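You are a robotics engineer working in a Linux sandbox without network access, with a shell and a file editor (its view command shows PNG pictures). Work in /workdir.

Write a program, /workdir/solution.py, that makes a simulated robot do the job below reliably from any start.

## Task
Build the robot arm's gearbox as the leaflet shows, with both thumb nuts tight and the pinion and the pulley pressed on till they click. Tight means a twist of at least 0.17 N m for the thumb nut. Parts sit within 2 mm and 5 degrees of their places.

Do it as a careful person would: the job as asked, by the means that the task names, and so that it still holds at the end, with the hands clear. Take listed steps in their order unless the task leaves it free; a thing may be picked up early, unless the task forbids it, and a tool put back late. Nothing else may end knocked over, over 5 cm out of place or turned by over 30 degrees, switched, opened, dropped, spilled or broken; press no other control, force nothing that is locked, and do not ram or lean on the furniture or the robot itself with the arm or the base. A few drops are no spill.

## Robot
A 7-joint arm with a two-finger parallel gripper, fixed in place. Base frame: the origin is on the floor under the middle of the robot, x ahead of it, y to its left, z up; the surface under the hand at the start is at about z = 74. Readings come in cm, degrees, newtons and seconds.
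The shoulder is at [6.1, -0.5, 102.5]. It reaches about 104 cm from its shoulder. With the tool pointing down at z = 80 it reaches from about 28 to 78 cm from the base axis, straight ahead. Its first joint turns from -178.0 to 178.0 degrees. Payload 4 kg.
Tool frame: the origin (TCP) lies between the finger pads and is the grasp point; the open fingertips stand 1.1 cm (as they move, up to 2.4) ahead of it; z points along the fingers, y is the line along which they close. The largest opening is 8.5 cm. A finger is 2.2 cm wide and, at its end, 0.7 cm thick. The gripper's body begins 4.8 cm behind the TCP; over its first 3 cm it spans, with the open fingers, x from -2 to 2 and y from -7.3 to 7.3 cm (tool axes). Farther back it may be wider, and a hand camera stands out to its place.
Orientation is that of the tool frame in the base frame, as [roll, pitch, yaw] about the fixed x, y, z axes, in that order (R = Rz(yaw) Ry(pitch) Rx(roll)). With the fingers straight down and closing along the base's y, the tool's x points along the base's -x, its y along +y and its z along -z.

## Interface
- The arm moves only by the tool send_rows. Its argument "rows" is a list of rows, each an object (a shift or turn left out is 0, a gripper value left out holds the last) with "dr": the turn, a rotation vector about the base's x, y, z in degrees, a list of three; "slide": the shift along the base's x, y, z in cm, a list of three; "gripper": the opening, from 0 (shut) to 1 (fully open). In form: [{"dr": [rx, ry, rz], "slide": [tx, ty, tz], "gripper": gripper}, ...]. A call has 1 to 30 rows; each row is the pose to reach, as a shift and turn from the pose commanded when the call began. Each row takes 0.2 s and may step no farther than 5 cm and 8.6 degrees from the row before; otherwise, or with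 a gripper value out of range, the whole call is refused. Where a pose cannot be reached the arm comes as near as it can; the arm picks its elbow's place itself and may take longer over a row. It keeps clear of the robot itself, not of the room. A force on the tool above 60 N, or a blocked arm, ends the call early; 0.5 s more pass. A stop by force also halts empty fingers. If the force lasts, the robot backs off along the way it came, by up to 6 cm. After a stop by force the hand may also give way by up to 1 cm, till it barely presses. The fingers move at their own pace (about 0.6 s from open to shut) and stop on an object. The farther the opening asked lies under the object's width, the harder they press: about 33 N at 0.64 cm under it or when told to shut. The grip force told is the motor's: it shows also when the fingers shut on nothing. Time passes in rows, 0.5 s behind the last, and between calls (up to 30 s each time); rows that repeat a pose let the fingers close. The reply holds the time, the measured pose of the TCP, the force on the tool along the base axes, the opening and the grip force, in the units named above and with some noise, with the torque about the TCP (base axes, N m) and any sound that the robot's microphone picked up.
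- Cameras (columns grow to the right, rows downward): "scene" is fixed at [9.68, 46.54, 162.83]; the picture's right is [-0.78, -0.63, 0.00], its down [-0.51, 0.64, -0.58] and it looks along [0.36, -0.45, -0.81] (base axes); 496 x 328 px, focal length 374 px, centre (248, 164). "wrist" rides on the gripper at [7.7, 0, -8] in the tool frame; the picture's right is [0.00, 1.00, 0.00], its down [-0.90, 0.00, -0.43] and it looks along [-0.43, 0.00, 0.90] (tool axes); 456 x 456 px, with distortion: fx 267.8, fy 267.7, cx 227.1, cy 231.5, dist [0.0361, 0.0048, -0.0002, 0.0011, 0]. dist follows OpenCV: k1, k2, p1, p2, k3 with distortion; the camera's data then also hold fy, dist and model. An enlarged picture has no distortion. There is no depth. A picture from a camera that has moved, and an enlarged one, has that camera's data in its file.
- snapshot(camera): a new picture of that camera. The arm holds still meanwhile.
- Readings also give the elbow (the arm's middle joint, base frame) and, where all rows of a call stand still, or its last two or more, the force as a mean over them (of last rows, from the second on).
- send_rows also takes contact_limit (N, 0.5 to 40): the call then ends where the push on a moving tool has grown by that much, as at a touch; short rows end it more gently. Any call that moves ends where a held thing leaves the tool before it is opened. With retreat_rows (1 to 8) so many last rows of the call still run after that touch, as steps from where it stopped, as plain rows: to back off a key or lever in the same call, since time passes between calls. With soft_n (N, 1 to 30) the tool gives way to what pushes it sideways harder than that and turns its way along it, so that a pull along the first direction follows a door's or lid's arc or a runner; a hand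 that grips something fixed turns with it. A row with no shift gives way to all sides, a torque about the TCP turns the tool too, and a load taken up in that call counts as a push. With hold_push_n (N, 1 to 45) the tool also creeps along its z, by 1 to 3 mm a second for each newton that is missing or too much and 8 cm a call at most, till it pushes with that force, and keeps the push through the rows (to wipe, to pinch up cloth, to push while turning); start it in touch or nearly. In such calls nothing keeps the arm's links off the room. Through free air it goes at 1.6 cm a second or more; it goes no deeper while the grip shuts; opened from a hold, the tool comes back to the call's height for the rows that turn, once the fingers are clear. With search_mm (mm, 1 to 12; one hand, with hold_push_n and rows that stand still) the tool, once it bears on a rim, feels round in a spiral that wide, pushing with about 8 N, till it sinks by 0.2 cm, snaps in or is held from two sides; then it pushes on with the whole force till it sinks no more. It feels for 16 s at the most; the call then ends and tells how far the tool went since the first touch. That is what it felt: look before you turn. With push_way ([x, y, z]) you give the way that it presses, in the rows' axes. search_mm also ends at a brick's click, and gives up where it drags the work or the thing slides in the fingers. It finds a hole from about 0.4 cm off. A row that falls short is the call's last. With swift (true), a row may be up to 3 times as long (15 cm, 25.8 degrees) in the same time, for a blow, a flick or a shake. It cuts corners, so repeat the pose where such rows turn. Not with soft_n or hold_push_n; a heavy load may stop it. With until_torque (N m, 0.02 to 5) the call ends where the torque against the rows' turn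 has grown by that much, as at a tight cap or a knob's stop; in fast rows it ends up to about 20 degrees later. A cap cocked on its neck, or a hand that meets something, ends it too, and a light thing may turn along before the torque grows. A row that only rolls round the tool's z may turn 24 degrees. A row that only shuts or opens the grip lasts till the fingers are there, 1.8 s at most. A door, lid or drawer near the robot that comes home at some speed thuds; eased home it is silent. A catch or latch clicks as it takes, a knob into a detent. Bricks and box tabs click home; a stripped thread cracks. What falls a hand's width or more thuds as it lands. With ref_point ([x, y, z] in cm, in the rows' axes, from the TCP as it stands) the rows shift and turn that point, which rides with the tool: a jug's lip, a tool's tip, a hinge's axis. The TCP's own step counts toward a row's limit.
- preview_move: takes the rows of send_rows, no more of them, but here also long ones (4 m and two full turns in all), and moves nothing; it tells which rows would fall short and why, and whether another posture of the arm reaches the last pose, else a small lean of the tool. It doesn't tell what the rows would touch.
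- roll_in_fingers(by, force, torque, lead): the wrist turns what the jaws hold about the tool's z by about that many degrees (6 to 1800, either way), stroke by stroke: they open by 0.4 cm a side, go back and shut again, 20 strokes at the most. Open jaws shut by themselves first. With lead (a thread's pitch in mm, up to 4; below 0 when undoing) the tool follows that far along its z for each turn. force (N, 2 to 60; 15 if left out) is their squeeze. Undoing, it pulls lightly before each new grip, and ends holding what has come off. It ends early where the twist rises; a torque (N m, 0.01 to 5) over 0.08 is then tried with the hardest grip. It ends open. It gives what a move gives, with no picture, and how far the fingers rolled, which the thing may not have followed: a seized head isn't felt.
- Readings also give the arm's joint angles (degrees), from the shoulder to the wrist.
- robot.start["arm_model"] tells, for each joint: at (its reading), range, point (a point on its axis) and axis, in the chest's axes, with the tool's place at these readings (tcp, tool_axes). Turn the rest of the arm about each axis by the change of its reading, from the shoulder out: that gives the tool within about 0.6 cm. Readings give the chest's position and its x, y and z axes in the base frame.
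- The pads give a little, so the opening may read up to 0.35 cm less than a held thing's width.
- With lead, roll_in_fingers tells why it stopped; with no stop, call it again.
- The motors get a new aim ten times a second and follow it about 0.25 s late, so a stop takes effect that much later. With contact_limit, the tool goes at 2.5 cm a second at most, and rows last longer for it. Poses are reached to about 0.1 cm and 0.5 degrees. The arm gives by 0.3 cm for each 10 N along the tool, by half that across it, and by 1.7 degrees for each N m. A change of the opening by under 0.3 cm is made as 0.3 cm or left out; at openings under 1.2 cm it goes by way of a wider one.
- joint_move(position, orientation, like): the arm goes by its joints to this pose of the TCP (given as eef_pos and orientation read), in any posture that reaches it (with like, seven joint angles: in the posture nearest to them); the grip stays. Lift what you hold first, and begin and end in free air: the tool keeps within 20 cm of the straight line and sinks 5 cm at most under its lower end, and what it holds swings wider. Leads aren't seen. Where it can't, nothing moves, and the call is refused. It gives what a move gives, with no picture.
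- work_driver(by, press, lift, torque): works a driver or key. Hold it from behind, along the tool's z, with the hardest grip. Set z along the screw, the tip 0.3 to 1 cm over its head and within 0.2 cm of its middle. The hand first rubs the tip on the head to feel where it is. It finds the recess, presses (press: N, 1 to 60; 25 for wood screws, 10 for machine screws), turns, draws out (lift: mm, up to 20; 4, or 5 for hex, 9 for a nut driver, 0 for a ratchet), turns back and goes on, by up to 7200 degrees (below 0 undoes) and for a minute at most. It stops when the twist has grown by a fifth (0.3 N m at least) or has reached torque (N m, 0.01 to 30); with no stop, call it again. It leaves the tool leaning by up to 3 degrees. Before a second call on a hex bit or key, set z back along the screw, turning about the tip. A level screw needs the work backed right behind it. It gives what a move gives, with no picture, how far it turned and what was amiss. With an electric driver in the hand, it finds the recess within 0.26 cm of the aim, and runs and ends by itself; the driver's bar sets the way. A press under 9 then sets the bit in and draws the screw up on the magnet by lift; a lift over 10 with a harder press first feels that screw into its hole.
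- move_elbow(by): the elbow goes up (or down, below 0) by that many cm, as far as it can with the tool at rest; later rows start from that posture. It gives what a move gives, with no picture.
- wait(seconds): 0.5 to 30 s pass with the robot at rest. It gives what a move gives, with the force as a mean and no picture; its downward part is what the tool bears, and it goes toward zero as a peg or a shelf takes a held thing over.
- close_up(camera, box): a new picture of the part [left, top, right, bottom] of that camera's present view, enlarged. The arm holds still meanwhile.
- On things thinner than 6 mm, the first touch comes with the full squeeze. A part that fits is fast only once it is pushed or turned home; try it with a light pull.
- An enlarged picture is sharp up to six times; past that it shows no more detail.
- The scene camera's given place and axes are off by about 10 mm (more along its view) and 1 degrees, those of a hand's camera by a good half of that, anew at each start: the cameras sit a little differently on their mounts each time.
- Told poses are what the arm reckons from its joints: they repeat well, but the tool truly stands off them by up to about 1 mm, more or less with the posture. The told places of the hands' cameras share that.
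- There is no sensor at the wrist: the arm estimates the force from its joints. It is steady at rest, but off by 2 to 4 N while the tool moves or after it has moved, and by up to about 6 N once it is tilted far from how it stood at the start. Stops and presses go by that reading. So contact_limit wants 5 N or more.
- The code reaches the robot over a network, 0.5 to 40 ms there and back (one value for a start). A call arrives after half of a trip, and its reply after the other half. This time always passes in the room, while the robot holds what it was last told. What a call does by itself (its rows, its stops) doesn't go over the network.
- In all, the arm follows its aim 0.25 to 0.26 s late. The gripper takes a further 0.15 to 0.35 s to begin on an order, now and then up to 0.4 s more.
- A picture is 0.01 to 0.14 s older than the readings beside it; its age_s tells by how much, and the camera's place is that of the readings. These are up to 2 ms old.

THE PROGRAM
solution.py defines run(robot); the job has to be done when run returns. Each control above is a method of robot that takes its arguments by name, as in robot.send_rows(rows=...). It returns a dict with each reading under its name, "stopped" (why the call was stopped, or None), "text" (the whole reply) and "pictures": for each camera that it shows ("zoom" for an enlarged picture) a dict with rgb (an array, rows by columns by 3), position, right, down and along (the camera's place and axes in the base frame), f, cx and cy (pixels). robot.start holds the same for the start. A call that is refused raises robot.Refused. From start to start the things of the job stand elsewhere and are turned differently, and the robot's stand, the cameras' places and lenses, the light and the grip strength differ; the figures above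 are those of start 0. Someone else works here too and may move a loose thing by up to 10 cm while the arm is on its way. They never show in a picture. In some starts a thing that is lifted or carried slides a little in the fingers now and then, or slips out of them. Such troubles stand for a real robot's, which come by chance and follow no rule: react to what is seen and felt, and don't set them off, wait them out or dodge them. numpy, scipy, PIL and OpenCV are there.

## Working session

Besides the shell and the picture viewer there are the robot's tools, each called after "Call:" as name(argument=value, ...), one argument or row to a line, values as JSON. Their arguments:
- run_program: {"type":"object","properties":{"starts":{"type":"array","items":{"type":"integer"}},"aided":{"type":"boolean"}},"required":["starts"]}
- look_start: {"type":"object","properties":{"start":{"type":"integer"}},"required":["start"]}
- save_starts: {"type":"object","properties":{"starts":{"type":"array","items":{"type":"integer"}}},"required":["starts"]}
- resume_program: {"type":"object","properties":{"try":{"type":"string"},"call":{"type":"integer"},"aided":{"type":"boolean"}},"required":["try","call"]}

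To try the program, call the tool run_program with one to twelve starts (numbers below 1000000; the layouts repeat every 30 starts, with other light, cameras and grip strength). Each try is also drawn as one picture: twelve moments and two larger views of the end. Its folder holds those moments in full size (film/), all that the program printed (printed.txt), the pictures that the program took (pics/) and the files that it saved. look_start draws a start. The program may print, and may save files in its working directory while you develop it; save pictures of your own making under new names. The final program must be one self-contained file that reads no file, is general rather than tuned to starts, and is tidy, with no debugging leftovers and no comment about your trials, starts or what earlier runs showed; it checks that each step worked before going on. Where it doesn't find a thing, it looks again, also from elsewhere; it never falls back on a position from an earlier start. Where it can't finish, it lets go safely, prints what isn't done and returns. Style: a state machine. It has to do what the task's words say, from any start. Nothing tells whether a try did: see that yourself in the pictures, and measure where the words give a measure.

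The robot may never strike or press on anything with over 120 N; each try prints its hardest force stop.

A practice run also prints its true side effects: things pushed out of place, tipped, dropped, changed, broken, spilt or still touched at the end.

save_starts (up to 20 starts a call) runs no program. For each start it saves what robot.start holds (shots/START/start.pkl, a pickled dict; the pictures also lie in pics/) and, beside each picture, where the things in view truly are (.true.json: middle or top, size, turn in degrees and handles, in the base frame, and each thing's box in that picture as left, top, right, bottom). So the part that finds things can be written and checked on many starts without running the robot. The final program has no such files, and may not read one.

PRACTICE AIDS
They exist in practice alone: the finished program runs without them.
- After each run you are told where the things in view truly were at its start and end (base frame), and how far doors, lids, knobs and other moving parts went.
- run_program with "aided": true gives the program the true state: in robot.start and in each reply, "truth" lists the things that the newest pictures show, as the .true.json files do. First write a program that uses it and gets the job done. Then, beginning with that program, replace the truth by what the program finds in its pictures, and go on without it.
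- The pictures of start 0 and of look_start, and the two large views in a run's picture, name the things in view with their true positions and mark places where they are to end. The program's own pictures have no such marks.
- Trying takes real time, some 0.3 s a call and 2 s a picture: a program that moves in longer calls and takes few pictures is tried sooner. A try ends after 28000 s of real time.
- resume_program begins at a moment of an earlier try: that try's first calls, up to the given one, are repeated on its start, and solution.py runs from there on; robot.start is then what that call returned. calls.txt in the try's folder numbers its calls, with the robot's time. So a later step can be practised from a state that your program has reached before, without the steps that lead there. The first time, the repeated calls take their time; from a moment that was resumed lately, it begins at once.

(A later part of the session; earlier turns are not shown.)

```bash
cd /workdir/dev; cat p2_shapes.py p3_vision.py
```

```text
# ---------------------------------------------------------------- shapes

class Shape:
    """A body in its own axes (z up from its foot): its solid, and the edges a picture shows."""

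    SPACING = 0.09
    SKIN = 0.03
    MARCH = np.r_[0.1, 0.2, 0.32, 0.46, np.arange(0.62, 20.0, 0.25)]

    def __init__(self):
        self.drums, self.slabs, self.bores, self.lines = [], [], [], []
        self.last_eye, self.last_edges = np.full(3, np.inf), None

    def line(self, start, end, weight=1.0, spacing=SPACING):
        span = np.subtract(end, start, dtype=float)
        count = max(2, round(np.linalg.norm(span) / spacing))
        points = start + span * ((np.arange(count) + 0.5) / count)[:, None]
        return np.column_stack([points, np.tile(unit(span), (count, 1)), np.full(count, weight)])

    def ring(self, radius, z, x=0.0, weight=1.0):
        angle = np.linspace(0, 2 * np.pi, max(24, round(2 * np.pi * radius / self.SPACING)), endpoint=False)
        c, s, one = np.cos(angle), np.sin(angle), np.ones_like(angle)
        self.lines.append(np.column_stack([x + radius * c, radius * s, z * one, -s, c, 0 * one, weight * one]))
        return self

    def drum(self, radius, low, high, x=0.0, bevels=(0.0, 0.0)):
        """An upright cylinder, with the bevels of its lower and upper rim."""
        self.drums.append((x, radius, low, high, bevels, True))
        for z, bevel, inward in ((low, bevels[0], 1), (high, bevels[1], -1)):
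            self.ring(radius - bevel, z, x)
            if bevel:
                self.ring(radius, z + inward * bevel, x, 0.6)
        return self

    def bore(self, radius, low, high, x=0.0, bevel=0.0):
        self.bores.append((x, radius, low, high, bevel))
        for z, inward in ((low, 1), (high, -1)):
            self.ring(radius, z + inward * bevel, x)
            if bevel:
                self.ring(radius + bevel, z, x, 0.4)
        return self

    def gear(self, teeth, root, tip, low, high):
        self.drums.append((0.0, (root + tip) / 2 - 0.1, low, high, (0.0, 0.0), False))
        for k in range(teeth):
            spin = turn([0, 0, 360 * k / teeth])
            for z, inward in ((low, 1), (high, -1)):
                for side in (-1, 1):
                    flank = [root, side * 0.12, z + inward * 0.04], [tip, side * 0.03, z + inward * 0.04]
                    self.lines.append(self.line(spin @ flank[0], spin @ flank[1], 0.7))
                gap = turn([0, 0, 180 / teeth]) @ spin
                self.lines.append(self.line(gap @ [root, -0.08, z], gap @ [root, 0.08, z], 0.7))
        return self

    def slab(self, low, high):
        """A box between two corners."""
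        self.slabs.append((np.array(low, float), np.array(high, float)))
        corners = [(low[0], low[1]), (high[0], low[1]), (high[0], high[1]), (low[0], high[1])]
        for z in (low[2], high[2]):
            for k in range(4):
                self.lines.append(self.line((*corners[k - 1], z), (*corners[k], z), 1.0, 0.2))
        return self

    def contains(self, points):
        x, y, z = np.moveaxis(points, -1, 0)
        inside = np.zeros(x.shape, bool)
        for at, radius, low, high, bevels, _ in self.drums:
            room = radius - np.maximum(np.maximum(bevels[0] - (z - low), bevels[1] - (high - z)), 0)
            inside |= (np.hypot(x - at, y) < room - self.SKIN) & (z > low + self.SKIN) & (z < high - self.SKIN)
        for low, high in self.slabs:
            inside |= ((points > low + self.SKIN) & (points < high - self.SKIN)).all(-1)
        for at, radius, low, high, bevel in self.bores:
            room = radius + np.maximum(bevel - np.minimum(z - low, high - z), 0)
            inside &= ~((np.hypot(x - at, y) < room + self.SKIN) & (z > low - self.SKIN) & (z < high + self.SKIN))
        return inside

    @cached_property
    def ball(self):
        """The middle and the radius of a ball that holds the shape."""
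        points = np.vstack(list(self.hulls()) or [np.zeros(3)])
        middle = (points.min(0) + points.max(0)) / 2
        return middle, np.linalg.norm(points - middle, axis=1).max() + 0.05

    def hides(self, points, eye):
        rays, (middle, radius) = unit(eye - points), self.ball
        nearest = ((middle - points) * rays).sum(1)
        hidden = np.linalg.norm(points + nearest[:, None] * rays - middle, axis=1) < radius
        steps = np.maximum(nearest[hidden] - radius, 0)[:, None] + self.MARCH[self.MARCH < 2 * radius]
        hidden[hidden] = self.contains(points[hidden, None] + steps[..., None] * rays[hidden, None]).any(1)
        return hidden

    def edges(self, eye):
        """Rows of point, tangent and weight for the edges that can be seen from eye."""
        if np.linalg.norm(eye - self.last_eye) > 0.25:
            self.last_eye, self.last_edges = eye, self.trace(eye)
        return self.last_edges

    def trace(self, eye):
        lines = list(self.lines)
        for x, radius, low, high, bevels, smooth in self.drums:
            if smooth and high - low > 0.5 and apart(eye, (x, 0)) > 0.12 * abs(eye[2]) + radius:
                way = bearing_of(eye - [x, 0, 0])
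                spread = math.degrees(math.acos(radius / apart(eye, (x, 0))))
                spacing = self.SPACING / (apart(eye, (x, 0)) / np.linalg.norm(eye - [x, 0, high]))
                for side in (-1, 1):
                    foot = [x, 0, 0] + radius * heading(way + side * spread)
                    lines.append(self.line(at_height(foot, low + bevels[0]),
                                           at_height(foot, high - bevels[1]), 1.0, spacing))
        lines = np.vstack(lines)
        return lines[~self.hides(lines[:, :3], eye)]

    @cached_property
    def cloud(self):
        """Points all over the outside."""
        points = []
        for x, radius, low, high, _, smooth in self.drums:
            rim = np.array([heading(a) for a in range(0, 360, 15 if radius > 1.2 else 45)])
            points += [[x, 0, z] + (radius if smooth else radius + 0.3) * share * rim
                       for z in np.linspace(low, high, math.ceil(high - low) + 1) for share in (0.5, 1.0)]
        for low, high in self.slabs:
            grid = np.meshgrid(*[np.linspace(a, b, math.ceil((b - a) / 0.7) + 1) for a, b in zip(low, high)])
            points.append(np.column_stack([axis.ravel() for axis in grid]))
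        return np.vstack(points)

    def hulls(self):
        """The corner points of each convex piece."""
        rim = np.array([heading(a) for a in range(0, 360, 20)])
        for x, radius, low, high, _, smooth in self.drums:
            yield np.vstack([[x, 0, z] + (radius if smooth else radius + 0.3) * rim for z in (low, high)])
        for low, high in self.slabs:
            yield np.array([[x, y, z] for x in (low[0], high[0]) for y in (low[1], high[1])
                            for z in (low[2], high[2])])


class Assembly(Shape):
    """Several things as one shape."""

    def __init__(self, members):
        super().__init__()
        self.members = list(members)

    def hides(self, points, eye):
        return np.any([thing.shape.hides(thing.local(points), thing.local(eye)) for thing in self.members], 0)

    def trace(self, eye):
        return np.vstack([np.column_stack(thing.edges(eye, [other for other in self.members if other is not thing]))
                          for thing in self.members])

    def hulls(self):
        return [points for thing in self.members for points in thing.hulls()]

    @cached_property
    def cloud(self):
        return np.vstack([thing.world(thing.shape.cloud) for thing in self.members])


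@dataclass(eq=False)
class Thing:
    """A shape at a place."""
    kind: str
    position: np.ndarray
    axes: np.ndarray = field(default_factory=lambda: np.eye(3))
    score: float = 0.0
    shape: Shape = None

    def __post_init__(self):
        self.position = np.array(self.position, float)
        self.shape = self.shape or SHAPES[self.kind]

    def world(self, points):
        return np.asarray(points, float) @ self.axes.T + self.position

    def local(self, points):
        return (np.asarray(points, float) - self.position) @ self.axes

    def moved(self, shift=(0, 0, 0), twist=(0, 0, 0), pivot=None):
        spin = turn(twist)
        pivot = self.position if pivot is None else pivot
        return Thing(self.kind, pivot + spin @ (self.position - pivot) + shift, spin @ self.axes,
                     self.score, self.shape)

    def relative_to(self, other):
        return Thing(self.kind, other.local(self.position), other.axes.T @ self.axes, self.score, self.shape)

    def carried_by(self, other):
        """The inverse of relative_to."""
        return Thing(self.kind, other.world(self.position), other.axes @ self.axes, self.score, self.shape)

    def edges(self, eye, screens=()):
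        """Points, tangents and weights of the edges seen from eye, past the screening things."""
        lines = self.shape.edges(self.local(eye))
        points = self.world(lines[:, :3])
        seen = np.ones(len(points), bool)
        for screen in screens:
            seen &= ~screen.shape.hides(screen.local(points), screen.local(eye))
        return points[seen], lines[seen, 3:6] @ self.axes.T, lines[seen, 6]

    def hulls(self):
        return [self.world(points) for points in self.shape.hulls()]

    @property
    def yaw(self):
        return bearing_of(self.axes[:, 0])

    @property
    def tilt(self):
        return math.degrees(math.acos(np.clip(self.axes[2, 2], -1, 1)))

    @property
    def middle(self):
        return self.world(self.shape.ball[0])


# Places along the frame, and heights over its foot.
MOTOR, AXLES, STUDS = -5.6, (-2.2, 1.2, 4.6), (-9.2, 9.2)
PLATE, BOSS, MOTOR_TOP, STUD_TOP = 6.2, 6.3, 7.6, 12.1
AXLE_FOOT, AXLE_TOP = 5.0, 10.8
RACK_SLOTS, RACK_FLOOR = (-4.4, 0.0, 4.4), 0.4


def frame_shape():
    shape = Shape().slab((-10.4, -3.2, 5.2), (10.4, 3.2, PLATE))
    shape.slabs.append((np.array([-10.8, -4.0, 0.0]), np.array([10.8, 4.0, 0.4])))
    shape.ring(0.85, PLATE + 0.05, MOTOR).drum(0.25, BOSS, MOTOR_TOP, MOTOR, (0, 0.07))
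    for x in AXLES:
        shape.ring(0.85, BOSS, x, 0.5).ring(0.5, BOSS, x, 0.7).ring(0.41, PLATE, x, 2.0)
    for x in STUDS:
        shape.drum(0.3, PLATE, STUD_TOP, x, (0, 0.1))
    return shape


def bridge_shape():
    shape = Shape().slab((-10.4, -2.4, 0), (10.4, 2.4, 1.0))
    for x in AXLES[:2]:
        shape.bore(0.43, 0, 1.0, x, 0.09)
    for x in STUDS:
        shape.bore(0.34, 0, 1.0, x, 0.09)
    shape.bores.append((AXLES[2], 1.77, 0.5, 1.2, 0.0))
    return shape.bore(1.09, 0, 0.5, AXLES[2]).ring(1.77, 0.9, AXLES[2]).ring(1.87, 1.0, AXLES[2], 0.6)


def rack_shape():
    shape = Shape().slab((-6.2, -1.5, 0.3), (6.2, 1.5, 1.8)).slab((-6.2, -2.1, 0), (6.2, 2.1, 0.3))
    for x in RACK_SLOTS:
        shape.bore(0.44, RACK_FLOOR, 1.8, x)
    return shape


def bearing_shape():
    shape = Shape().drum(1.75, 0, 1.0, bevels=(0.06, 0.06)).bore(0.85, 0, 1.0, bevel=0.065)
    for z in (0.0, 1.0):
        shape.ring(1.49, z, weight=2.0).ring(1.11, z, weight=2.0)
    return shape


def pulley_shape():
    shape = Shape().drum(1.7, 0, 0.15).drum(1.7, 1.27, 1.4)
    shape.drums.append((0.0, 1.48, 0.1, 1.3, (0.0, 0.0), True))
    return shape.ring(0.66, 0.0)


SHAPES = {
    "frame": frame_shape(),
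    "bridge": bridge_shape(),
    "hole": Shape().ring(0.41, -0.1).ring(0.5, 0.0, weight=0.5).ring(0.85, 0.0, weight=0.3),
    "shaft": Shape().drum(0.25, BOSS - MOTOR_TOP, 0, bevels=(0, 0.07)),
    "stud": Shape().drum(0.3, -1.2, 0, bevels=(0, 0.1)),
    "rack": rack_shape(),
    "leaflet": Shape().slab((-22, -0.4, 0), (22, 0.4, 31)),
    "pinion": Shape().gear(10, 0.76, 1.16, 0, 1.4).bore(0.25, 0, 1.4, bevel=0.09),
    "axle": Shape().drum(0.4, 0, 5.8, bevels=(0.12, 0.12)).ring(0.28, 0, weight=2.0).ring(0.28, 5.8, weight=2.0),
    "double gear": Shape().gear(24, 2.16, 2.55, 0, 1.0).gear(10, 0.76, 1.16, 0.9, 2.3).bore(0.42, 0, 2.3, bevel=0.08),
    "output gear": Shape().gear(24, 2.16, 2.55, 0, 1.0).drum(0.82, 1.0, 2.7, bevels=(0, 0.07))
                          .drum(0.64, 2.7, 4.0, bevels=(0, 0.12)).ring(0.42, 0.0),
    "short spacer": Shape().drum(0.7, 0, 1.2).bore(0.42, 0, 1.2, bevel=0.08),
    "long spacer": Shape().drum(0.7, 0, 2.4).bore(0.42, 0, 2.4, bevel=0.08),
    "pillar": Shape().drum(0.85, 0, 3.7).bore(0.335, 0, 3.7, bevel=0.1),
    "thumb nut": Shape().drum(1.08, 0.5, 1.4).drum(0.65, 0, 0.5).bore(0.32, 0, 1.4).ring(0.32, 1.4),
    "bearing": bearing_shape(),
    "pulley": pulley_shape(),
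}
HEIGHTS = {kind: shape.cloud[:, 2].max() for kind, shape in SHAPES.items() if kind != "hole"}
RADII = {kind: np.hypot(*SHAPES[kind].cloud[:, :2].T).max() for kind in HEIGHTS}
TOOTH_PITCH = {"pinion": 36.0, "double gear": 15.0, "output gear": 15.0}


def finger_shape(opening):
    shape, tip = Shape(), tip_reach(opening)
    for side in (-1, 1):
        ys = sorted([side * (opening / 2 - 0.04), side * (opening / 2 + 1.4)])
        shape.slab((-1.25, ys[0], tip - 5.0), (1.25, ys[1], tip + 0.12))
    return shape


def hand_shape(opening):
    """Boxes round the fingers, their links, the body, the cameras and the wrist, in tool axes."""
    shape, tip, half = Shape(), tip_reach(opening), opening / 2
    knuckle = 6.0 + 0.16 * opening
    for wide, inner, outer, back, front in (
            (1.1, half, half + 0.75, tip - 3.8, tip),
            (0.9, half + 0.75, half + 1.45, tip - 3.8, tip - 0.5),
            (1.4, half, half + 2.6, tip - 5.6, tip - 3.7),
            (2.0, max(half - 1, 1.0), (half + 2.6 + knuckle) / 2, -4.8, tip - 5.6),
            (2.0, 0.0, knuckle, -9.0, -4.8)):
        shape.slab((-wide, inner, back), (wide, outer, front)).slab((-wide, -outer, back), (wide, -inner, front))
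    shape.slab((3.5, -2.4, -12.0), (11.0, 2.4, -6.6)).slab((-6.0, -2.0, -13.0), (-3.0, 2.0, -8.3))
    return shape.slab((-4.2, -4.4, -33.0), (4.2, 4.4, -7.8)).slab((3.5, -4.6, -17.0), (8.6, 4.6, -12.8))


# ---------------------------------------------------------------- pictures

class View:
    """A picture and its camera. mount holds the camera's shift and turn against its told place."""

    def __init__(self, picture, mount):
        self.rgb = np.ascontiguousarray(picture["rgb"], np.uint8)
        self.size = np.array(self.rgb.shape[1::-1])
        self.focal = np.array([picture["f"], picture.get("fy", picture["f"])], float)
        self.centre = np.array([picture["cx"], picture["cy"]], float)
        self.dist = np.array(picture.get("dist", np.zeros(5)), float)
        self.told_eye = np.array(picture["position"], float)
        self.told_axes = Rotation.from_matrix(
            np.column_stack([picture["right"], picture["down"], picture["along"]])).as_matrix()
        self.tone = cv2.GaussianBlur(np.log(self.rgb.astype(np.float32) + 20), (0, 0), 0.8)
        self.blind = np.zeros(self.rgb.shape[:2], bool)
        self.grains = {}
        self.remount(mount)

    def remount(self, mount):
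        self.eye = self.told_eye + self.told_axes @ mount[:3]
        self.axes = self.told_axes @ turn(mount[3:])

    def bend(self, flat):
        x, y = flat[..., 0], flat[..., 1]
        k1, k2, p1, p2, k3 = self.dist
        r2 = np.minimum(x * x + y * y, 3.0)
        gain = 1 + r2 * (k1 + r2 * (k2 + r2 * k3))
        return np.stack([x * gain + 2 * p1 * x * y + p2 * (r2 + 2 * x * x),
                         y * gain + p1 * (r2 + 2 * y * y) + 2 * p2 * x * y], -1)

    def project(self, points):
        local = (np.asarray(points, float) - self.eye) @ self.axes
        flat = local[..., :2] / np.maximum(local[..., 2:], 0.5)
        return (self.bend(flat) if self.dist.any() else flat) * self.focal + self.centre

    def rays(self, pixels):
        flat = seen = (np.asarray(pixels, float) - self.centre) / self.focal
        for _ in range(6 if self.dist.any() else 0):
            flat = flat + seen - self.bend(flat)
        return unit(np.concatenate([flat, np.ones_like(flat[..., :1])], -1) @ self.axes.T)

    def meet(self, pixels, point, normal=UP):
        """Where the pixels' rays meet a plane."""
        rays = self.rays(pixels)
        return self.eye + rays * (((point - self.eye) @ normal) / (rays @ normal))[..., None]

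    def shows(self, pixels, border=2):
        return ((pixels >= border) & (pixels < self.size - 1 - border)).all(-1)

    def clear(self, pixels, things=()):
        """Which pixels show the table's surroundings, and none of the things."""
        blind = self.blind | self.cover(things, 2) if things else self.blind
        column, row = np.moveaxis(np.clip(pixels, 0, self.size - 1).astype(int), -1, 0)
        return self.shows(pixels, 4) & ~blind[row, column]

    def scale(self, point):
        """Pixels per cm at a point."""
        return self.focal[0] / max((point - self.eye) @ self.axes[:, 2], 1.0)

    def sample(self, image, pixels):
        return cv2.remap(image, pixels.astype(np.float32), None, cv2.INTER_LINEAR,
                         borderMode=cv2.BORDER_REPLICATE)

    def outline(self, points, tangents):
        """The pixels of edge points and the edges' directions there."""
        pixels = self.project(points)
        return pixels, unit(self.project(points + 1e-3 * tangents) - pixels + 1e-12)

    def cover(self, things, margin=0):
        """A mask of what the things cover, widened by some pixels."""
        mask = np.zeros(self.rgb.shape[:2], np.uint8)
        for thing in things:
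            for points in thing.hulls():
                pixels = np.clip(self.project(points), -4000, 4000).round().astype(np.int32)
                cv2.fillConvexPoly(mask, cv2.convexHull(pixels), 1)
        return cv2.dilate(mask, disc(margin)) > 0

    def grain(self, shrink):
        if shrink not in self.grains:
            small = cv2.resize(self.tone, None, fx=1 / shrink, fy=1 / shrink, interpolation=cv2.INTER_AREA)
            self.grains[shrink] = edge_grain(small)
        return self.grains[shrink]


def disc(radius):
    size = 2 * int(round(radius)) + 1
    return cv2.getStructuringElement(cv2.MORPH_ELLIPSE, (size, size))


def edge_grain(tone, clear=...):
    """Each pixel's edge direction as a doubled angle, as long as the edge is clear."""
    gx, gy = cv2.Scharr(tone, cv2.CV_32F, 1, 0) / 32, cv2.Scharr(tone, cv2.CV_32F, 0, 1) / 32
    power = (gx * gx + gy * gy).sum(2)
    floor = max(6 * float(np.median(np.append(power[clear], 0))), 4e-4)
    grain = np.dstack([(gy * gy - gx * gx).sum(2), -2 * (gx * gy).sum(2)]) / (power + floor)[..., None]
    return cv2.GaussianBlur(grain, (0, 0), 0.7)


def stencil(pixels, ways, weights):
    """Edges drawn in the manner of edge_grain, and the drawing's top left pixel."""
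    corner = np.floor(pixels.min(0)).astype(int)
    cells = np.round(pixels - corner).astype(int)
    drawing = np.zeros((*(cells.max(0)[::-1] + 1), 2), np.float32)
    doubled = np.column_stack([ways[:, 0] ** 2 - ways[:, 1] ** 2, 2 * ways[:, 0] * ways[:, 1]])
    np.add.at(drawing, (cells[:, 1], cells[:, 0]), doubled * (weights / weights.sum())[:, None])
    return drawing, corner


def match(view, guesses, reach, screens=(), normal=UP):
    """Slides each guess in a plane by up to reach; gives the one whose edges fit the picture best."""
    scale = view.scale(guesses[0].middle)
    shrink, best = max(1, round(scale / 30)), None
    grain, room = view.grain(shrink), max(1, round(reach * scale / shrink))
    for guess in guesses:
        points, tangents, weights = guess.edges(view.eye, screens)
        pixels, ways = view.outline(points, tangents)
        near = view.shows(pixels, -room * shrink)
        if near.sum() < 12:
            continue
        drawing, corner = stencil((pixels[near] + 0.5) / shrink - 0.5, ways[near], weights[near])
        size = tuple(int(n) + 2 * room for n in drawing.shape[1::-1])
        window = cv2.warpAffine(grain, np.float32([[1, 0, room - corner[0]], [0, 1, room - corner[1]]]),
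                                size, flags=cv2.INTER_NEAREST)
        _, score, _, spot = cv2.minMaxLoc(cv2.matchTemplate(window, drawing, cv2.TM_CCORR))
        if best is None or score > best.score:
            anchor = points[near].mean(0)
            pixel = view.project(anchor) + (np.array(spot) - room) * shrink
            best = guess.moved(view.meet(pixel, anchor, normal) - anchor)
            best.score = score
    return best or guesses[0].moved()


def find_edges(view, points, tangents, reach):
    """Looks across each edge for the picture's edge: its pixel, the normal and how clear it is."""
    pixels, ways = view.outline(points, tangents)
    normals = ways[:, ::-1] * [1, -1]
    steps = np.arange(-math.ceil(2 * reach) - 2, math.ceil(2 * reach) + 3) / 2
    across = pixels[:, None] + steps[:, None] * normals[:, None]
    strips = [view.sample(view.tone, across + k * ways[:, None]) for k in (-1.2, 0.0, 1.2)]
    profile = sum(strips) / 3
    slope = np.linalg.norm(profile[:, 2:] - profile[:, :-2], axis=2)
    askew = np.linalg.norm(strips[2] - strips[0], axis=2)[:, 1:-1] / 2.4
    steps = steps[1:-1]
    peaks = (slope[:, 1:-1] >= slope[:, :-2]) & (slope[:, 1:-1] > slope[:, 2:])
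    merit = peaks * np.sqrt(slope[:, 1:-1]) * np.exp(-0.5 * (steps[1:-1] / reach) ** 2)
    rows, k = np.arange(len(pixels)), merit.argmax(1) + 1
    before, top, after = slope[rows, k - 1], slope[rows, k], slope[rows, k + 1]
    offset = steps[k] + np.clip(0.25 * (before - after) / np.minimum(before - 2 * top + after, -1e-9), -0.3, 0.3)
    clear = top ** 2 / (top ** 2 + 6 * askew[rows, k] ** 2 + 0.02 ** 2)
    return pixels + offset[:, None] * normals, normals, clear * peaks.any(1) * view.shows(pixels, 3)


def refine(views, thing, slack, basis=np.eye(3), screens=(), prior=None):
    """Fits a thing to the edges in the views.

    slack tells how far it may plausibly lie from the prior: three shifts and three turns,
    along and about the columns of basis. Zero holds that freedom still.
    """
    slack, prior = np.maximum(np.array(slack, float), 1e-4), prior or thing
    for reach in (0.07, 0.05, 0.035, 0.03):
        pivot = thing.middle
        off = np.r_[(pivot - prior.middle) @ basis, turn_vector(thing.axes @ prior.axes.T) @ basis]
        rows, gaps, trust, total, agreed = [], [], [], 1e-9, 0.0
        for view in views:
            points, tangents, weights = thing.edges(view.eye, screens)
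            if not len(points):
                continue
            scale = view.scale(pivot)
            found, normals, clear = find_edges(view, points, tangents, max(reach * scale, 1.5))
            pixels = view.project(points)
            motions = list(basis.T) + [np.radians(np.cross(axis, points - pivot)) for axis in basis.T]
            unit_gap = max(0.01 * scale, 0.5)
            rows.append(np.column_stack([((view.project(points + 1e-3 * motion) - pixels) * normals).sum(1)
                                         for motion in motions]) * 1e3 / unit_gap)
            gaps.append(((found - pixels) * normals).sum(1) / unit_gap)
            trust.append(weights * clear / 6)
            total += (weights * view.shows(pixels, 3)).sum()
            agreed += (weights * clear * np.exp(-0.5 * (gaps[-1] / 1.6) ** 2)).sum()
        if not rows:
            return thing.moved()
        rows, gaps, trust, step = np.vstack(rows), np.hstack(gaps), np.hstack(trust), np.zeros(6)
        for width in (3.0, 2.0, 1.3, 1.3):
            weight = trust / (1 + ((gaps - rows @ step) / width) ** 2)
            step = np.linalg.solve((rows.T * weight) @ rows + np.diag(slack ** -2),
                                   (rows.T * weight) @ gaps - off * slack ** -2)
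        thing = thing.moved(basis @ step[:3], basis @ step[3:], pivot)
        thing.score = agreed / total
    return thing


ON_TABLE = (1.0, 1.0, 0.03, 0, 0, 10.0)


def spins(thing):
    """The thing, turned through one tooth if it has teeth."""
    pitch = TOOTH_PITCH.get(thing.kind)
    if not pitch:
        return [thing]
    return [thing.moved(twist=thing.axes[:, 2] * angle) for angle in np.arange(0, pitch, pitch / 5)]


def phase_small_teeth(view, thing, screens=()):
    """Turns a double gear by whole large teeth till its small teeth fit too."""
    if thing.kind != "double gear":
        return thing
    return match(view, [thing.moved(twist=thing.axes[:, 2] * 15 * k) for k in range(12)], 0.02, screens)


def locate(view, guess, reach, screens=()):
    """The pose of a thing that rests at the guess's height, within reach of it."""
    thing = match(view, spins(guess), reach, screens)
    thing = match(view, spins(thing), 0.15, screens)
    thing = refine([view], thing, ON_TABLE, screens=screens)
    return refine([view], phase_small_teeth(view, thing, screens), ON_TABLE, screens=screens)


def find_frame(views):
    """Finds the frame by its row of three dark holes, and tells its ends apart by its outline."""
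    best = None
    for view in views:
        light = view.tone.mean(2)
        dark = cv2.morphologyEx(light, cv2.MORPH_BLACKHAT, disc(5))
        peaks = (dark == cv2.dilate(dark, disc(4))) & (dark > 0.25)
        pixels = np.argwhere(peaks)[np.argsort(-dark[peaks])[:150], ::-1].astype(float)
        pixels = pixels[view.rays(pixels)[:, 2] < -0.5] if len(pixels) else pixels
        if len(pixels) < 3:
            continue
        spots = view.meet(pixels, (TABLE + PLATE) * UP)
        for i, j in np.argwhere(np.abs(np.linalg.norm(spots[:, None] - spots, axis=2) - 6.8) < 0.6):
            middle = (spots[i] + spots[j]) / 2
            if np.linalg.norm(spots - middle, axis=1).min() > 0.25:
                continue
            yaw, stretch = bearing_of(spots[j] - spots[i]), 6.8 / apart(spots[i], spots[j])
            beside = view.project([middle + a * heading(yaw) + b * heading(yaw + 90)
                                   for a in (-3.4, -1.7, 0, 1.7, 3.4) for b in (-1.8, 1.8)])
            if np.ptp(view.sample(light, beside[None])) > 0.6:
                continue
            middle = view.eye + (middle - view.eye) * (1 + stretch) / 2
            guess = Thing("frame", middle - AXLES[1] * heading(yaw) - PLATE * UP, turn([0, 0, yaw]))
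            guess = match(view, [guess.moved(twist=UP * a, pivot=middle) for a in (-2, -1, 0, 1, 2)], 0.2)
            for _ in range(3):
                guess = refine([view], guess, (1, 1, 1, 0, 0, 3))
            if best is None or guess.score > best.score:
                best = guess
    return best


def hole_pixels(view, frame, reach):
    """The pixels of the three axle holes' middles, or None."""
    holes = Shape()
    for x in AXLES:
        holes.ring(0.41, PLATE, x).ring(0.5, BOSS, x, 0.3).ring(0.85, BOSS, x, 0.2)
    middle = frame.world([AXLES[1], 0, PLATE])
    row = Thing("frame", frame.position, frame.axes, shape=holes)
    row = match(view, [row.moved((middle - view.eye) * grow, UP * angle, middle)
                       for grow in np.arange(-0.09, 0.091, 0.015) for angle in np.arange(-3, 3.1, 1.0)], reach)
    pixels = []
    for x in AXLES:
        hole = match(view, [Thing("hole", row.world([x, 0, BOSS]))], 0.12)
        hole = refine([view], hole, (1, 1, 0.1, 0, 0, 0))
        pixels.append(view.project(hole.world([0, 0, PLATE - BOSS])))
        if hole.score < 0.3 or not view.shows(pixels[-1], 0.45 * view.scale(hole.position)):
            return None
    return np.array(pixels)


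def solve_mount(sightings, frame, mount):
    """The camera mount and the frame pose that explain the holes in all views, and each view's misfit."""
    holes = np.array([[x, 0, PLATE] for x in AXLES])

    def posed(values):
        return Thing("frame", values[6:9], turn([0, 0, values[9]]))

    def misfit(values):
        gaps = [values[:3] / 40, values[3:6] / 40, [(values[8] - TABLE) * 0.4]]
        for view, pixels in sightings:
            view.remount(values[:6])
            points = posed(values).world(holes)
            gap = (view.project(points) - pixels) / view.scale(points[1])
            gaps += [gap.mean(0), 3 * (gap - gap.mean(0)).ravel()]
        return np.concatenate(gaps)

    fit = least_squares(misfit, np.r_[mount, frame.position, frame.yaw], loss="soft_l1", f_scale=0.04)
    return fit.x[:6], posed(fit.x), np.abs(misfit(fit.x)[7:]).reshape(len(sightings), -1).max(1)
```

```bash
cd /workdir/dev; cat p4_eyes.py p5_room.py p6_survey.py
```

```text
class Eyes:
    """The wrist camera."""

    def __init__(self, robot, arm):
        self.robot, self.arm = robot, arm
        self.mount = np.zeros(6)
        self.lens = View(robot.start["pictures"]["wrist"], self.mount)
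        self.place = (self.lens.told_eye - arm.position) @ arm.axes
        self.tilt = arm.axes.T @ self.lens.told_axes

    def expect(self, position, axes):
        """The camera as it would stand at a pose of the tool."""
        view = copy.copy(self.lens)
        view.told_eye, view.told_axes = position + axes @ self.place, axes @ self.tilt
        view.remount(self.mount)
        return view

    def hand(self, view, opening):
        """The fingers, where they stood for a picture."""
        axes = view.told_axes @ self.tilt.T
        return Thing("fingers", view.told_eye - axes @ self.place, axes, shape=finger_shape(opening))

    def snapshot(self):
        """A whole picture, blind from the fingertips down."""
        view = View(self.robot.snapshot(camera="wrist")["pictures"]["wrist"], self.mount)
        tips = self.hand(view, self.arm.width).world([1.5, 0, tip_reach(self.arm.width)])
        view.blind[round(view.project(tips)[1]):] = True
        return view

    def zoom(self, point, span):
        """An enlarged picture, span wide at the point."""
        view = self.expect(self.arm.position, self.arm.axes)
        half = np.clip(view.scale(point) * span / 2, view.size.min() / 12, view.size.min() / 2 - 1)
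        middle = np.clip(view.project(point), half, view.size - 1 - half)
        reply = self.robot.close_up(camera="wrist", box=np.r_[middle - half, middle + half].tolist())
        return View(reply["pictures"]["zoom"], self.mount)

    def calibrate(self, frame, room):
        """Learns how the camera sits from the frame's holes, seen from all round; gives the frame."""
        sightings, frame = [], frame.moved([0, 0, TABLE - frame.position[2]])
        for way, height, lean, back, aside in (
                (0, 22, 0, 0, 0), (-20, 15, 0, 2, 11), (20, 15, 0, 2, -11), (135, 10, 0, 2, 0),
                (70, 28, 0, -4, 0), (0, 13, 15, 2, 0), (-30, 13, -18, 2, 0), (-60, 10, 0, 2, 0),
                (-135, 14, 0, 1, 0)):
            holes = frame.world([AXLES[1], 0, PLATE])
            yaw = azimuth(holes) + way
            place = holes + height * UP - back * heading(yaw) + aside * heading(yaw + 90)
            if not room.travel(self.arm, place, yaw, lean, FULL_OPENING):
                continue
            view = self.zoom(holes, 13.0)
            pixels = hole_pixels(view, frame, 2.5)
            if pixels is not None:
                sightings.append((view, pixels))
        while len(sightings) >= 5:
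            mount, fitted, misfits = solve_mount(sightings, frame, self.mount)
            note("mount", mount, fitted.position, fitted.yaw, misfits)  # DBG
            if misfits.max() < 0.15:
                self.mount = mount
                return fitted
            del sightings[misfits.argmax()]
        return None


# ---------------------------------------------------------------- room to move

CARRY_HEIGHT = TABLE + 14.0
JAW_ROOM = 1.4

# How high the fingertips stand over a part's foot, and its width between them.
GRIPS = {
    "pinion": (0.3, 2.27), "axle": (2.8, 0.8), "double gear": (1.25, 2.27), "output gear": (1.3, 1.64),
    "short spacer": (0.3, 1.4), "long spacer": (0.9, 1.4), "pillar": (1.7, 1.7), "bridge": (0.25, 4.8),
    "thumb nut": (0.45, 2.14), "bearing": (0.5, 3.47), "pulley": (0.25, 3.36),
}


def upright_lean(load):
    """The lean of the hand at which the part in it stands upright."""
    return math.degrees(math.atan2(load.axes[0, 2], -load.axes[2, 2]))


class Room:
    """What is known to stand on the table, and ways for the hand that keep clear of it."""

    def __init__(self):
        self.things = []

    def having(self, *kinds):
        return [thing for thing in self.things if thing.kind in kinds]

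    def forget(self, *things):
        self.things = [thing for thing in self.things if thing not in things]

    def obstacles(self, without=()):
        """Rows of point and the berth that it is given."""
        return np.vstack([np.zeros((0, 4))] + [
            np.insert(thing.world(thing.shape.cloud), 3, 0.8 * (thing.kind == "leaflet"), axis=1)
            for thing in self.things if thing not in without])

    @staticmethod
    def clearance(obstacles, body, position, axes):
        """How near the boxes of a body come to the obstacles, up to 3 cm."""
        local, nearest = (obstacles[:, :3] - position) @ axes, 3.0
        low, high = np.array(body.slabs).transpose(1, 0, 2)
        near = ((local > low.min(0) - 4) & (local < high.max(0) + 4)).all(1)
        if near.any():
            local = local[near, None]
            gaps = np.linalg.norm(np.maximum(np.maximum(low - local, local - high), 0), axis=2).min(1)
            nearest = min(nearest, (gaps - obstacles[near, 3]).min())
        return nearest

    def travel(self, arm, position, yaw, lean, opening=None, load=None):
        """Goes up, over everything and down to a station. load is what is held, in tool axes."""
        body = hand_shape(arm.width if opening is None else max(arm.width, opening))
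        if load is not None:
            body.slab(load.world(load.shape.cloud).min(0), load.world(load.shape.cloud).max(0))
        corners, obstacles = np.vstack(list(body.hulls())), self.obstacles()
        start, end = (arm.aim, arm.yaw, arm.lean), (np.asarray(position, float), yaw, lean)
        if posture(end[0], hand_axes(yaw, lean)) is None:
            return False
        level = CARRY_HEIGHT - min((corners @ hand_axes(0, tip)[2]).min() for tip in (arm.lean, lean))
        margin = min(0.5, *(self.clearance(obstacles, body, point, hand_axes(way, tip)) - 0.1
                            for point, way, tip in (start, end)))
        ways = [[end]] if apart(start[0], end[0]) < 8 else []
        for rise, limit in ((0, 99), (0, 58), (0, 50), (6, 50), (12, 45), (0, 40)):
            over, inside = ([within_reach(at_height(point, max(point[2], height)), way, tip, out)
                             for point, way, tip in (start, end)]
                            for height, out in ((level, 99), (level + rise, limit)))
            ways += [[over[0], *inside, over[1], end], [*inside, end]]
        for stations in ways:
            poses = [pose for a, b in zip([start, *stations], stations) for pose in arc(a, b, 1.0)]
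            if all(self.clearance(obstacles, body, *pose) > margin for pose in poses):
                return arm.swing(stations, opening)
        return False

    def plan_grasp(self, part):
        """The station at which the fingers close on a part."""
        tips, width = GRIPS[part.kind]
        obstacles, body, best = self.obstacles([part]), hand_shape(width + JAW_ROOM), None
        pitch = {"bridge": 180, "pinion": 36, "double gear": 36}.get(part.kind, 10)
        for lean in (0, 8, 16, 22, 28, 34, 40, -8, -16, -22):
            for yaw in part.yaw + np.arange(0, 360, pitch):
                cost = abs(lean) / 50 + 0.5 * bool(lean) + abs(wrap(yaw - azimuth(part.position))) / 300
                if best and 1.5 - cost <= best[0]:
                    continue
                axes, side = hand_axes(yaw, lean), math.copysign(1, lean)
                corner = part.world([0, 0, tips]) - side * heading(yaw) * max(1.1 - abs(lean) / 35, 0.45)
                position = corner - axes @ [-side * 1.1, 0, tip_reach(width)]
                if posture(position, axes) is None or posture(position + 3.5 * UP, axes) is None:
                    continue
                gap = min(self.clearance(obstacles, body, position, axes), 1.5)
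                if gap > 0.1 and (best is None or gap - cost > best[0]):
                    best = gap - cost, (position, yaw, lean)
        if best is None:
            raise Trouble(f"the hand cannot get at the {part.kind}")
        return best[1]

    def plan_set_down(self, load, yaw, near):
        """A station at which the held part stands upright on a free place, not far from near."""
        lean, obstacles, best = upright_lean(load), self.obstacles(), None
        body = hand_shape(GRIPS[load.kind][1] + JAW_ROOM)
        for around, out in itertools.product(range(-40, 61, 4), range(32, 66, 3)):
            place = at_height(SHOULDER + out * heading(around), TABLE)
            way = around + wrap(yaw - azimuth(near))
            axes = hand_axes(way, lean)
            position = place - axes @ load.position
            if place[0] < 35 or posture(position, axes) is None or posture(position + 6 * UP, axes) is None:
                continue
            free = np.hypot(*(obstacles[:, :2] - place[:2]).T).min() - RADII[load.kind]
            merit = min(free, 5.0) - apart(place, near) / 20
            if (best is None or merit > best[0]) and self.clearance(obstacles, body, position, axes) > 1.0:
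                best = merit, (position, way, lean)
        if best is None:
            raise Trouble(f"there is no room to put the {load.kind} down")
        return best[1]


# ---------------------------------------------------------------- finding things

def paleness(views, sheet):
    """How much of the sheet's lower part is seen to be paler than wood, less how much is not."""
    points, votes = sheet.shape.cloud, 0.0
    points = sheet.world(points[(points[:, 1] < 0) & (points[:, 2] < 12)])
    for view in views:
        pixels = view.project(points)
        tones = view.sample(view.tone, pixels[None])[0]
        votes += (np.clip(0.3 - tones[:, 0] + tones[:, 2], -0.1, 0.1) * view.clear(pixels)).sum()
    return votes


def find_leaflets(views):
    """The leaning sheets, from print that two views share."""
    sift, marks, points = cv2.SIFT_create(contrastThreshold=0.03), [], [np.zeros((0, 3))]
    for view in views:
        keys, codes = sift.detectAndCompute(cv2.cvtColor(view.rgb, cv2.COLOR_RGB2GRAY), np.uint8(~view.blind))
        if len(keys) > 2:
            marks.append((view.eye, view.rays([key.pt for key in keys]), codes))
    for (eye, rays, codes), (other_eye, other_rays, other_codes) in itertools.combinations(marks, 2):
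        pairs = np.array([(a.queryIdx, a.trainIdx) for a, b in cv2.BFMatcher().knnMatch(codes, other_codes, k=2)
                          if a.distance < 0.85 * b.distance], int).reshape(-1, 2)
        first, second = rays[pairs[:, 0]], other_rays[pairs[:, 1]]
        normals = np.cross(first, second)
        sines = np.linalg.norm(normals, axis=1) + 1e-9
        depths = (np.cross(other_eye - eye, second) * normals).sum(1) / sines ** 2
        good = (np.abs(normals @ (other_eye - eye)) < 0.3 * sines) & (sines > 0.15) & (depths > 10) & (depths < 90)
        points.append(eye + first[good] * depths[good, None])
    points = np.vstack(points)
    points, sheets = points[(points[:, 2] > TABLE + 1.5) & (points[:, 2] < TABLE + 32)], []
    dice = np.random.default_rng(0)
    while len(points) >= 20:
        trios = points[dice.integers(len(points), size=(1500, 3))]
        normals = unit(np.cross(trios[:, 1] - trios[:, 0], trios[:, 2] - trios[:, 0]) + 1e-9)
        members = np.abs(normals @ points.T - (normals * trios[:, 0]).sum(1)[:, None]) < 0.4
        members &= np.linalg.norm(points - trios[:, :1], axis=2) < 40
        members = members[(members.sum(1) * (np.abs(np.abs(normals[:, 2]) - 0.35) < 0.25)).argmax()]
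        if members.sum() < 20:
            break
        middle = points[members].mean(0)
        normal = np.linalg.svd(points[members] - middle, full_matrices=False)[2][2]
        normal *= np.sign(normal[2])
        across = unit(np.cross(UP, normal))
        slope = np.cross(normal, across)
        sheet = Thing("leaflet", middle + slope * (TABLE - middle[2]) / slope[2],
                      np.column_stack([across, -normal, slope]))
        sheets.append(max((sheet.moved(across * shift) for shift in np.arange(-18, 18, 0.5)),
                          key=lambda guess: paleness(views, guess)))
        note("leaflet", members.sum(), sheets[-1].position, sheets[-1].yaw, sheets[-1].tilt)  # DBG
        points = points[np.abs((points - middle) @ normal) > 2]
    return sheets


def find_flat(views, thing, top, others=()):
    """Finds a large thing anywhere on the table by the edges of its face at the height top."""
    scale, corner = 5.0, np.array([15.0, -65.0, TABLE + top])
    grid = corner + np.mgrid[:450, :750].T @ np.eye(3)[:2] / scale
    total, count = np.zeros((*grid.shape[:2], 2), np.float32), np.zeros(grid.shape[:2], np.float32)
    for view in views:
        pixels = view.project(grid)
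        clear = view.clear(pixels, others)
        total += edge_grain(view.sample(view.tone, pixels), clear) * clear[..., None]
        count += clear
    grain = total / np.maximum(count, 1)[..., None]
    lines = thing.shape.edges(np.array([0, 0, 200.0]))
    lines, found = lines[np.abs(lines[:, 2] - top) < 0.55], []
    for yaw in range(0, 360, 3):
        spin = turn(UP * yaw)
        drawing, origin = stencil((lines[:, :3] @ spin.T)[:, :2] * scale, (lines[:, 3:6] @ spin.T)[:, :2], lines[:, 6])
        _, score, _, spot = cv2.minMaxLoc(cv2.matchTemplate(grain, drawing, cv2.TM_CCORR))
        found.append(Thing(thing.kind, at_height(corner[:2] + (spot - origin) / scale, TABLE), spin, score, thing.shape))
    best = max(found, key=lambda guess: guess.score)
    note(thing.kind, "template", best.score, np.median([f.score for f in found]))  # DBG
    return refine([view for view in views if view.shows(view.project(best.middle))], best, (1, 1, 0, 0, 0, 3))


def find_spots(view, known):
    """Places on the table where something stands out from the wood, and how wide it is."""
    ground = np.log(cv2.medianBlur(view.rgb, 61).astype(np.float32) + 20)
    change = view.tone - ground
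    shade = change.mean(2)
    strength = np.hypot(np.linalg.norm(change - shade[..., None], axis=2) / 0.11, shade / 0.42)
    odd = (strength > 1) & ~view.blind & ~view.cover(known, 3)
    odd = cv2.morphologyEx(np.uint8(odd), cv2.MORPH_CLOSE, disc(1))
    count, labels, stats, _ = cv2.connectedComponentsWithStats(odd)
    spots = []
    for k in range(1, count):
        pixels = np.argwhere(labels == k)[:, ::-1]
        weights = strength[pixels[:, 1], pixels[:, 0]] ** 3
        pixel = weights @ pixels / weights.sum()
        if stats[k, 4] >= 10 and view.rays(pixel)[2] < -0.55:
            point = view.meet(pixel, (TABLE + 1) * UP)
            if 24 < point[0] < 102 and -60 < point[1] < 85:
                spots.append((point, math.sqrt(stats[k, 4]) / view.scale(point), np.cbrt(weights.max())))
    return spots


# Each part's colour (log red over green, log blue over green), and how well its edges fit at best.
LOOKS = {
    "pinion": (1.05, 0.0, 0.45), "double gear": (-0.8, -0.55, 0.4), "output gear": (0.5, -0.95, 0.4),
    "short spacer": (-0.26, 0.34, 0.78), "long spacer": (0.22, -1.1, 0.73), "pillar": (0.06, -0.12, 0.8),
    "thumb nut": (0.21, -0.6, 0.6), "bearing": (0.12, -0.22, 0.8), "pulley": (0.4, 0.7, 0.7),
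    "axle": (0.2, -0.25, 0.62),
}


def likeness(view, thing):
    """About 1 where the picture shows the thing's edges and colour, 0 or less where it does not."""
    inside = cv2.erode(np.uint8(view.cover([thing])), disc(0.06 * view.scale(thing.middle))) > 0
    if not inside.any():
        return 0.0
    red, green, blue = np.median(view.tone[inside], 0)
    *colour, best = LOOKS[thing.kind]
    off = math.hypot(red - green - colour[0], blue - green - colour[1])
    return min(thing.score / best, 1.15) - max(off - 0.15 - 0.2 * math.hypot(*colour), 0) * 2


def identify(view, point):
    """The part that stands near a point of the table, or None."""
    fits = [locate(view, Thing(kind, at_height(point, TABLE)), 1.8) for kind in LOOKS if kind != "axle"]
    merits = [likeness(view, thing) for thing in fits]
    note("identify", point, [(fits[k].kind, round(float(merits[k]), 2)) for k in np.argsort(merits)[:-3:-1]])  # DBG
    return fits[np.argmax(merits)] if max(merits) > 0.62 else None
```

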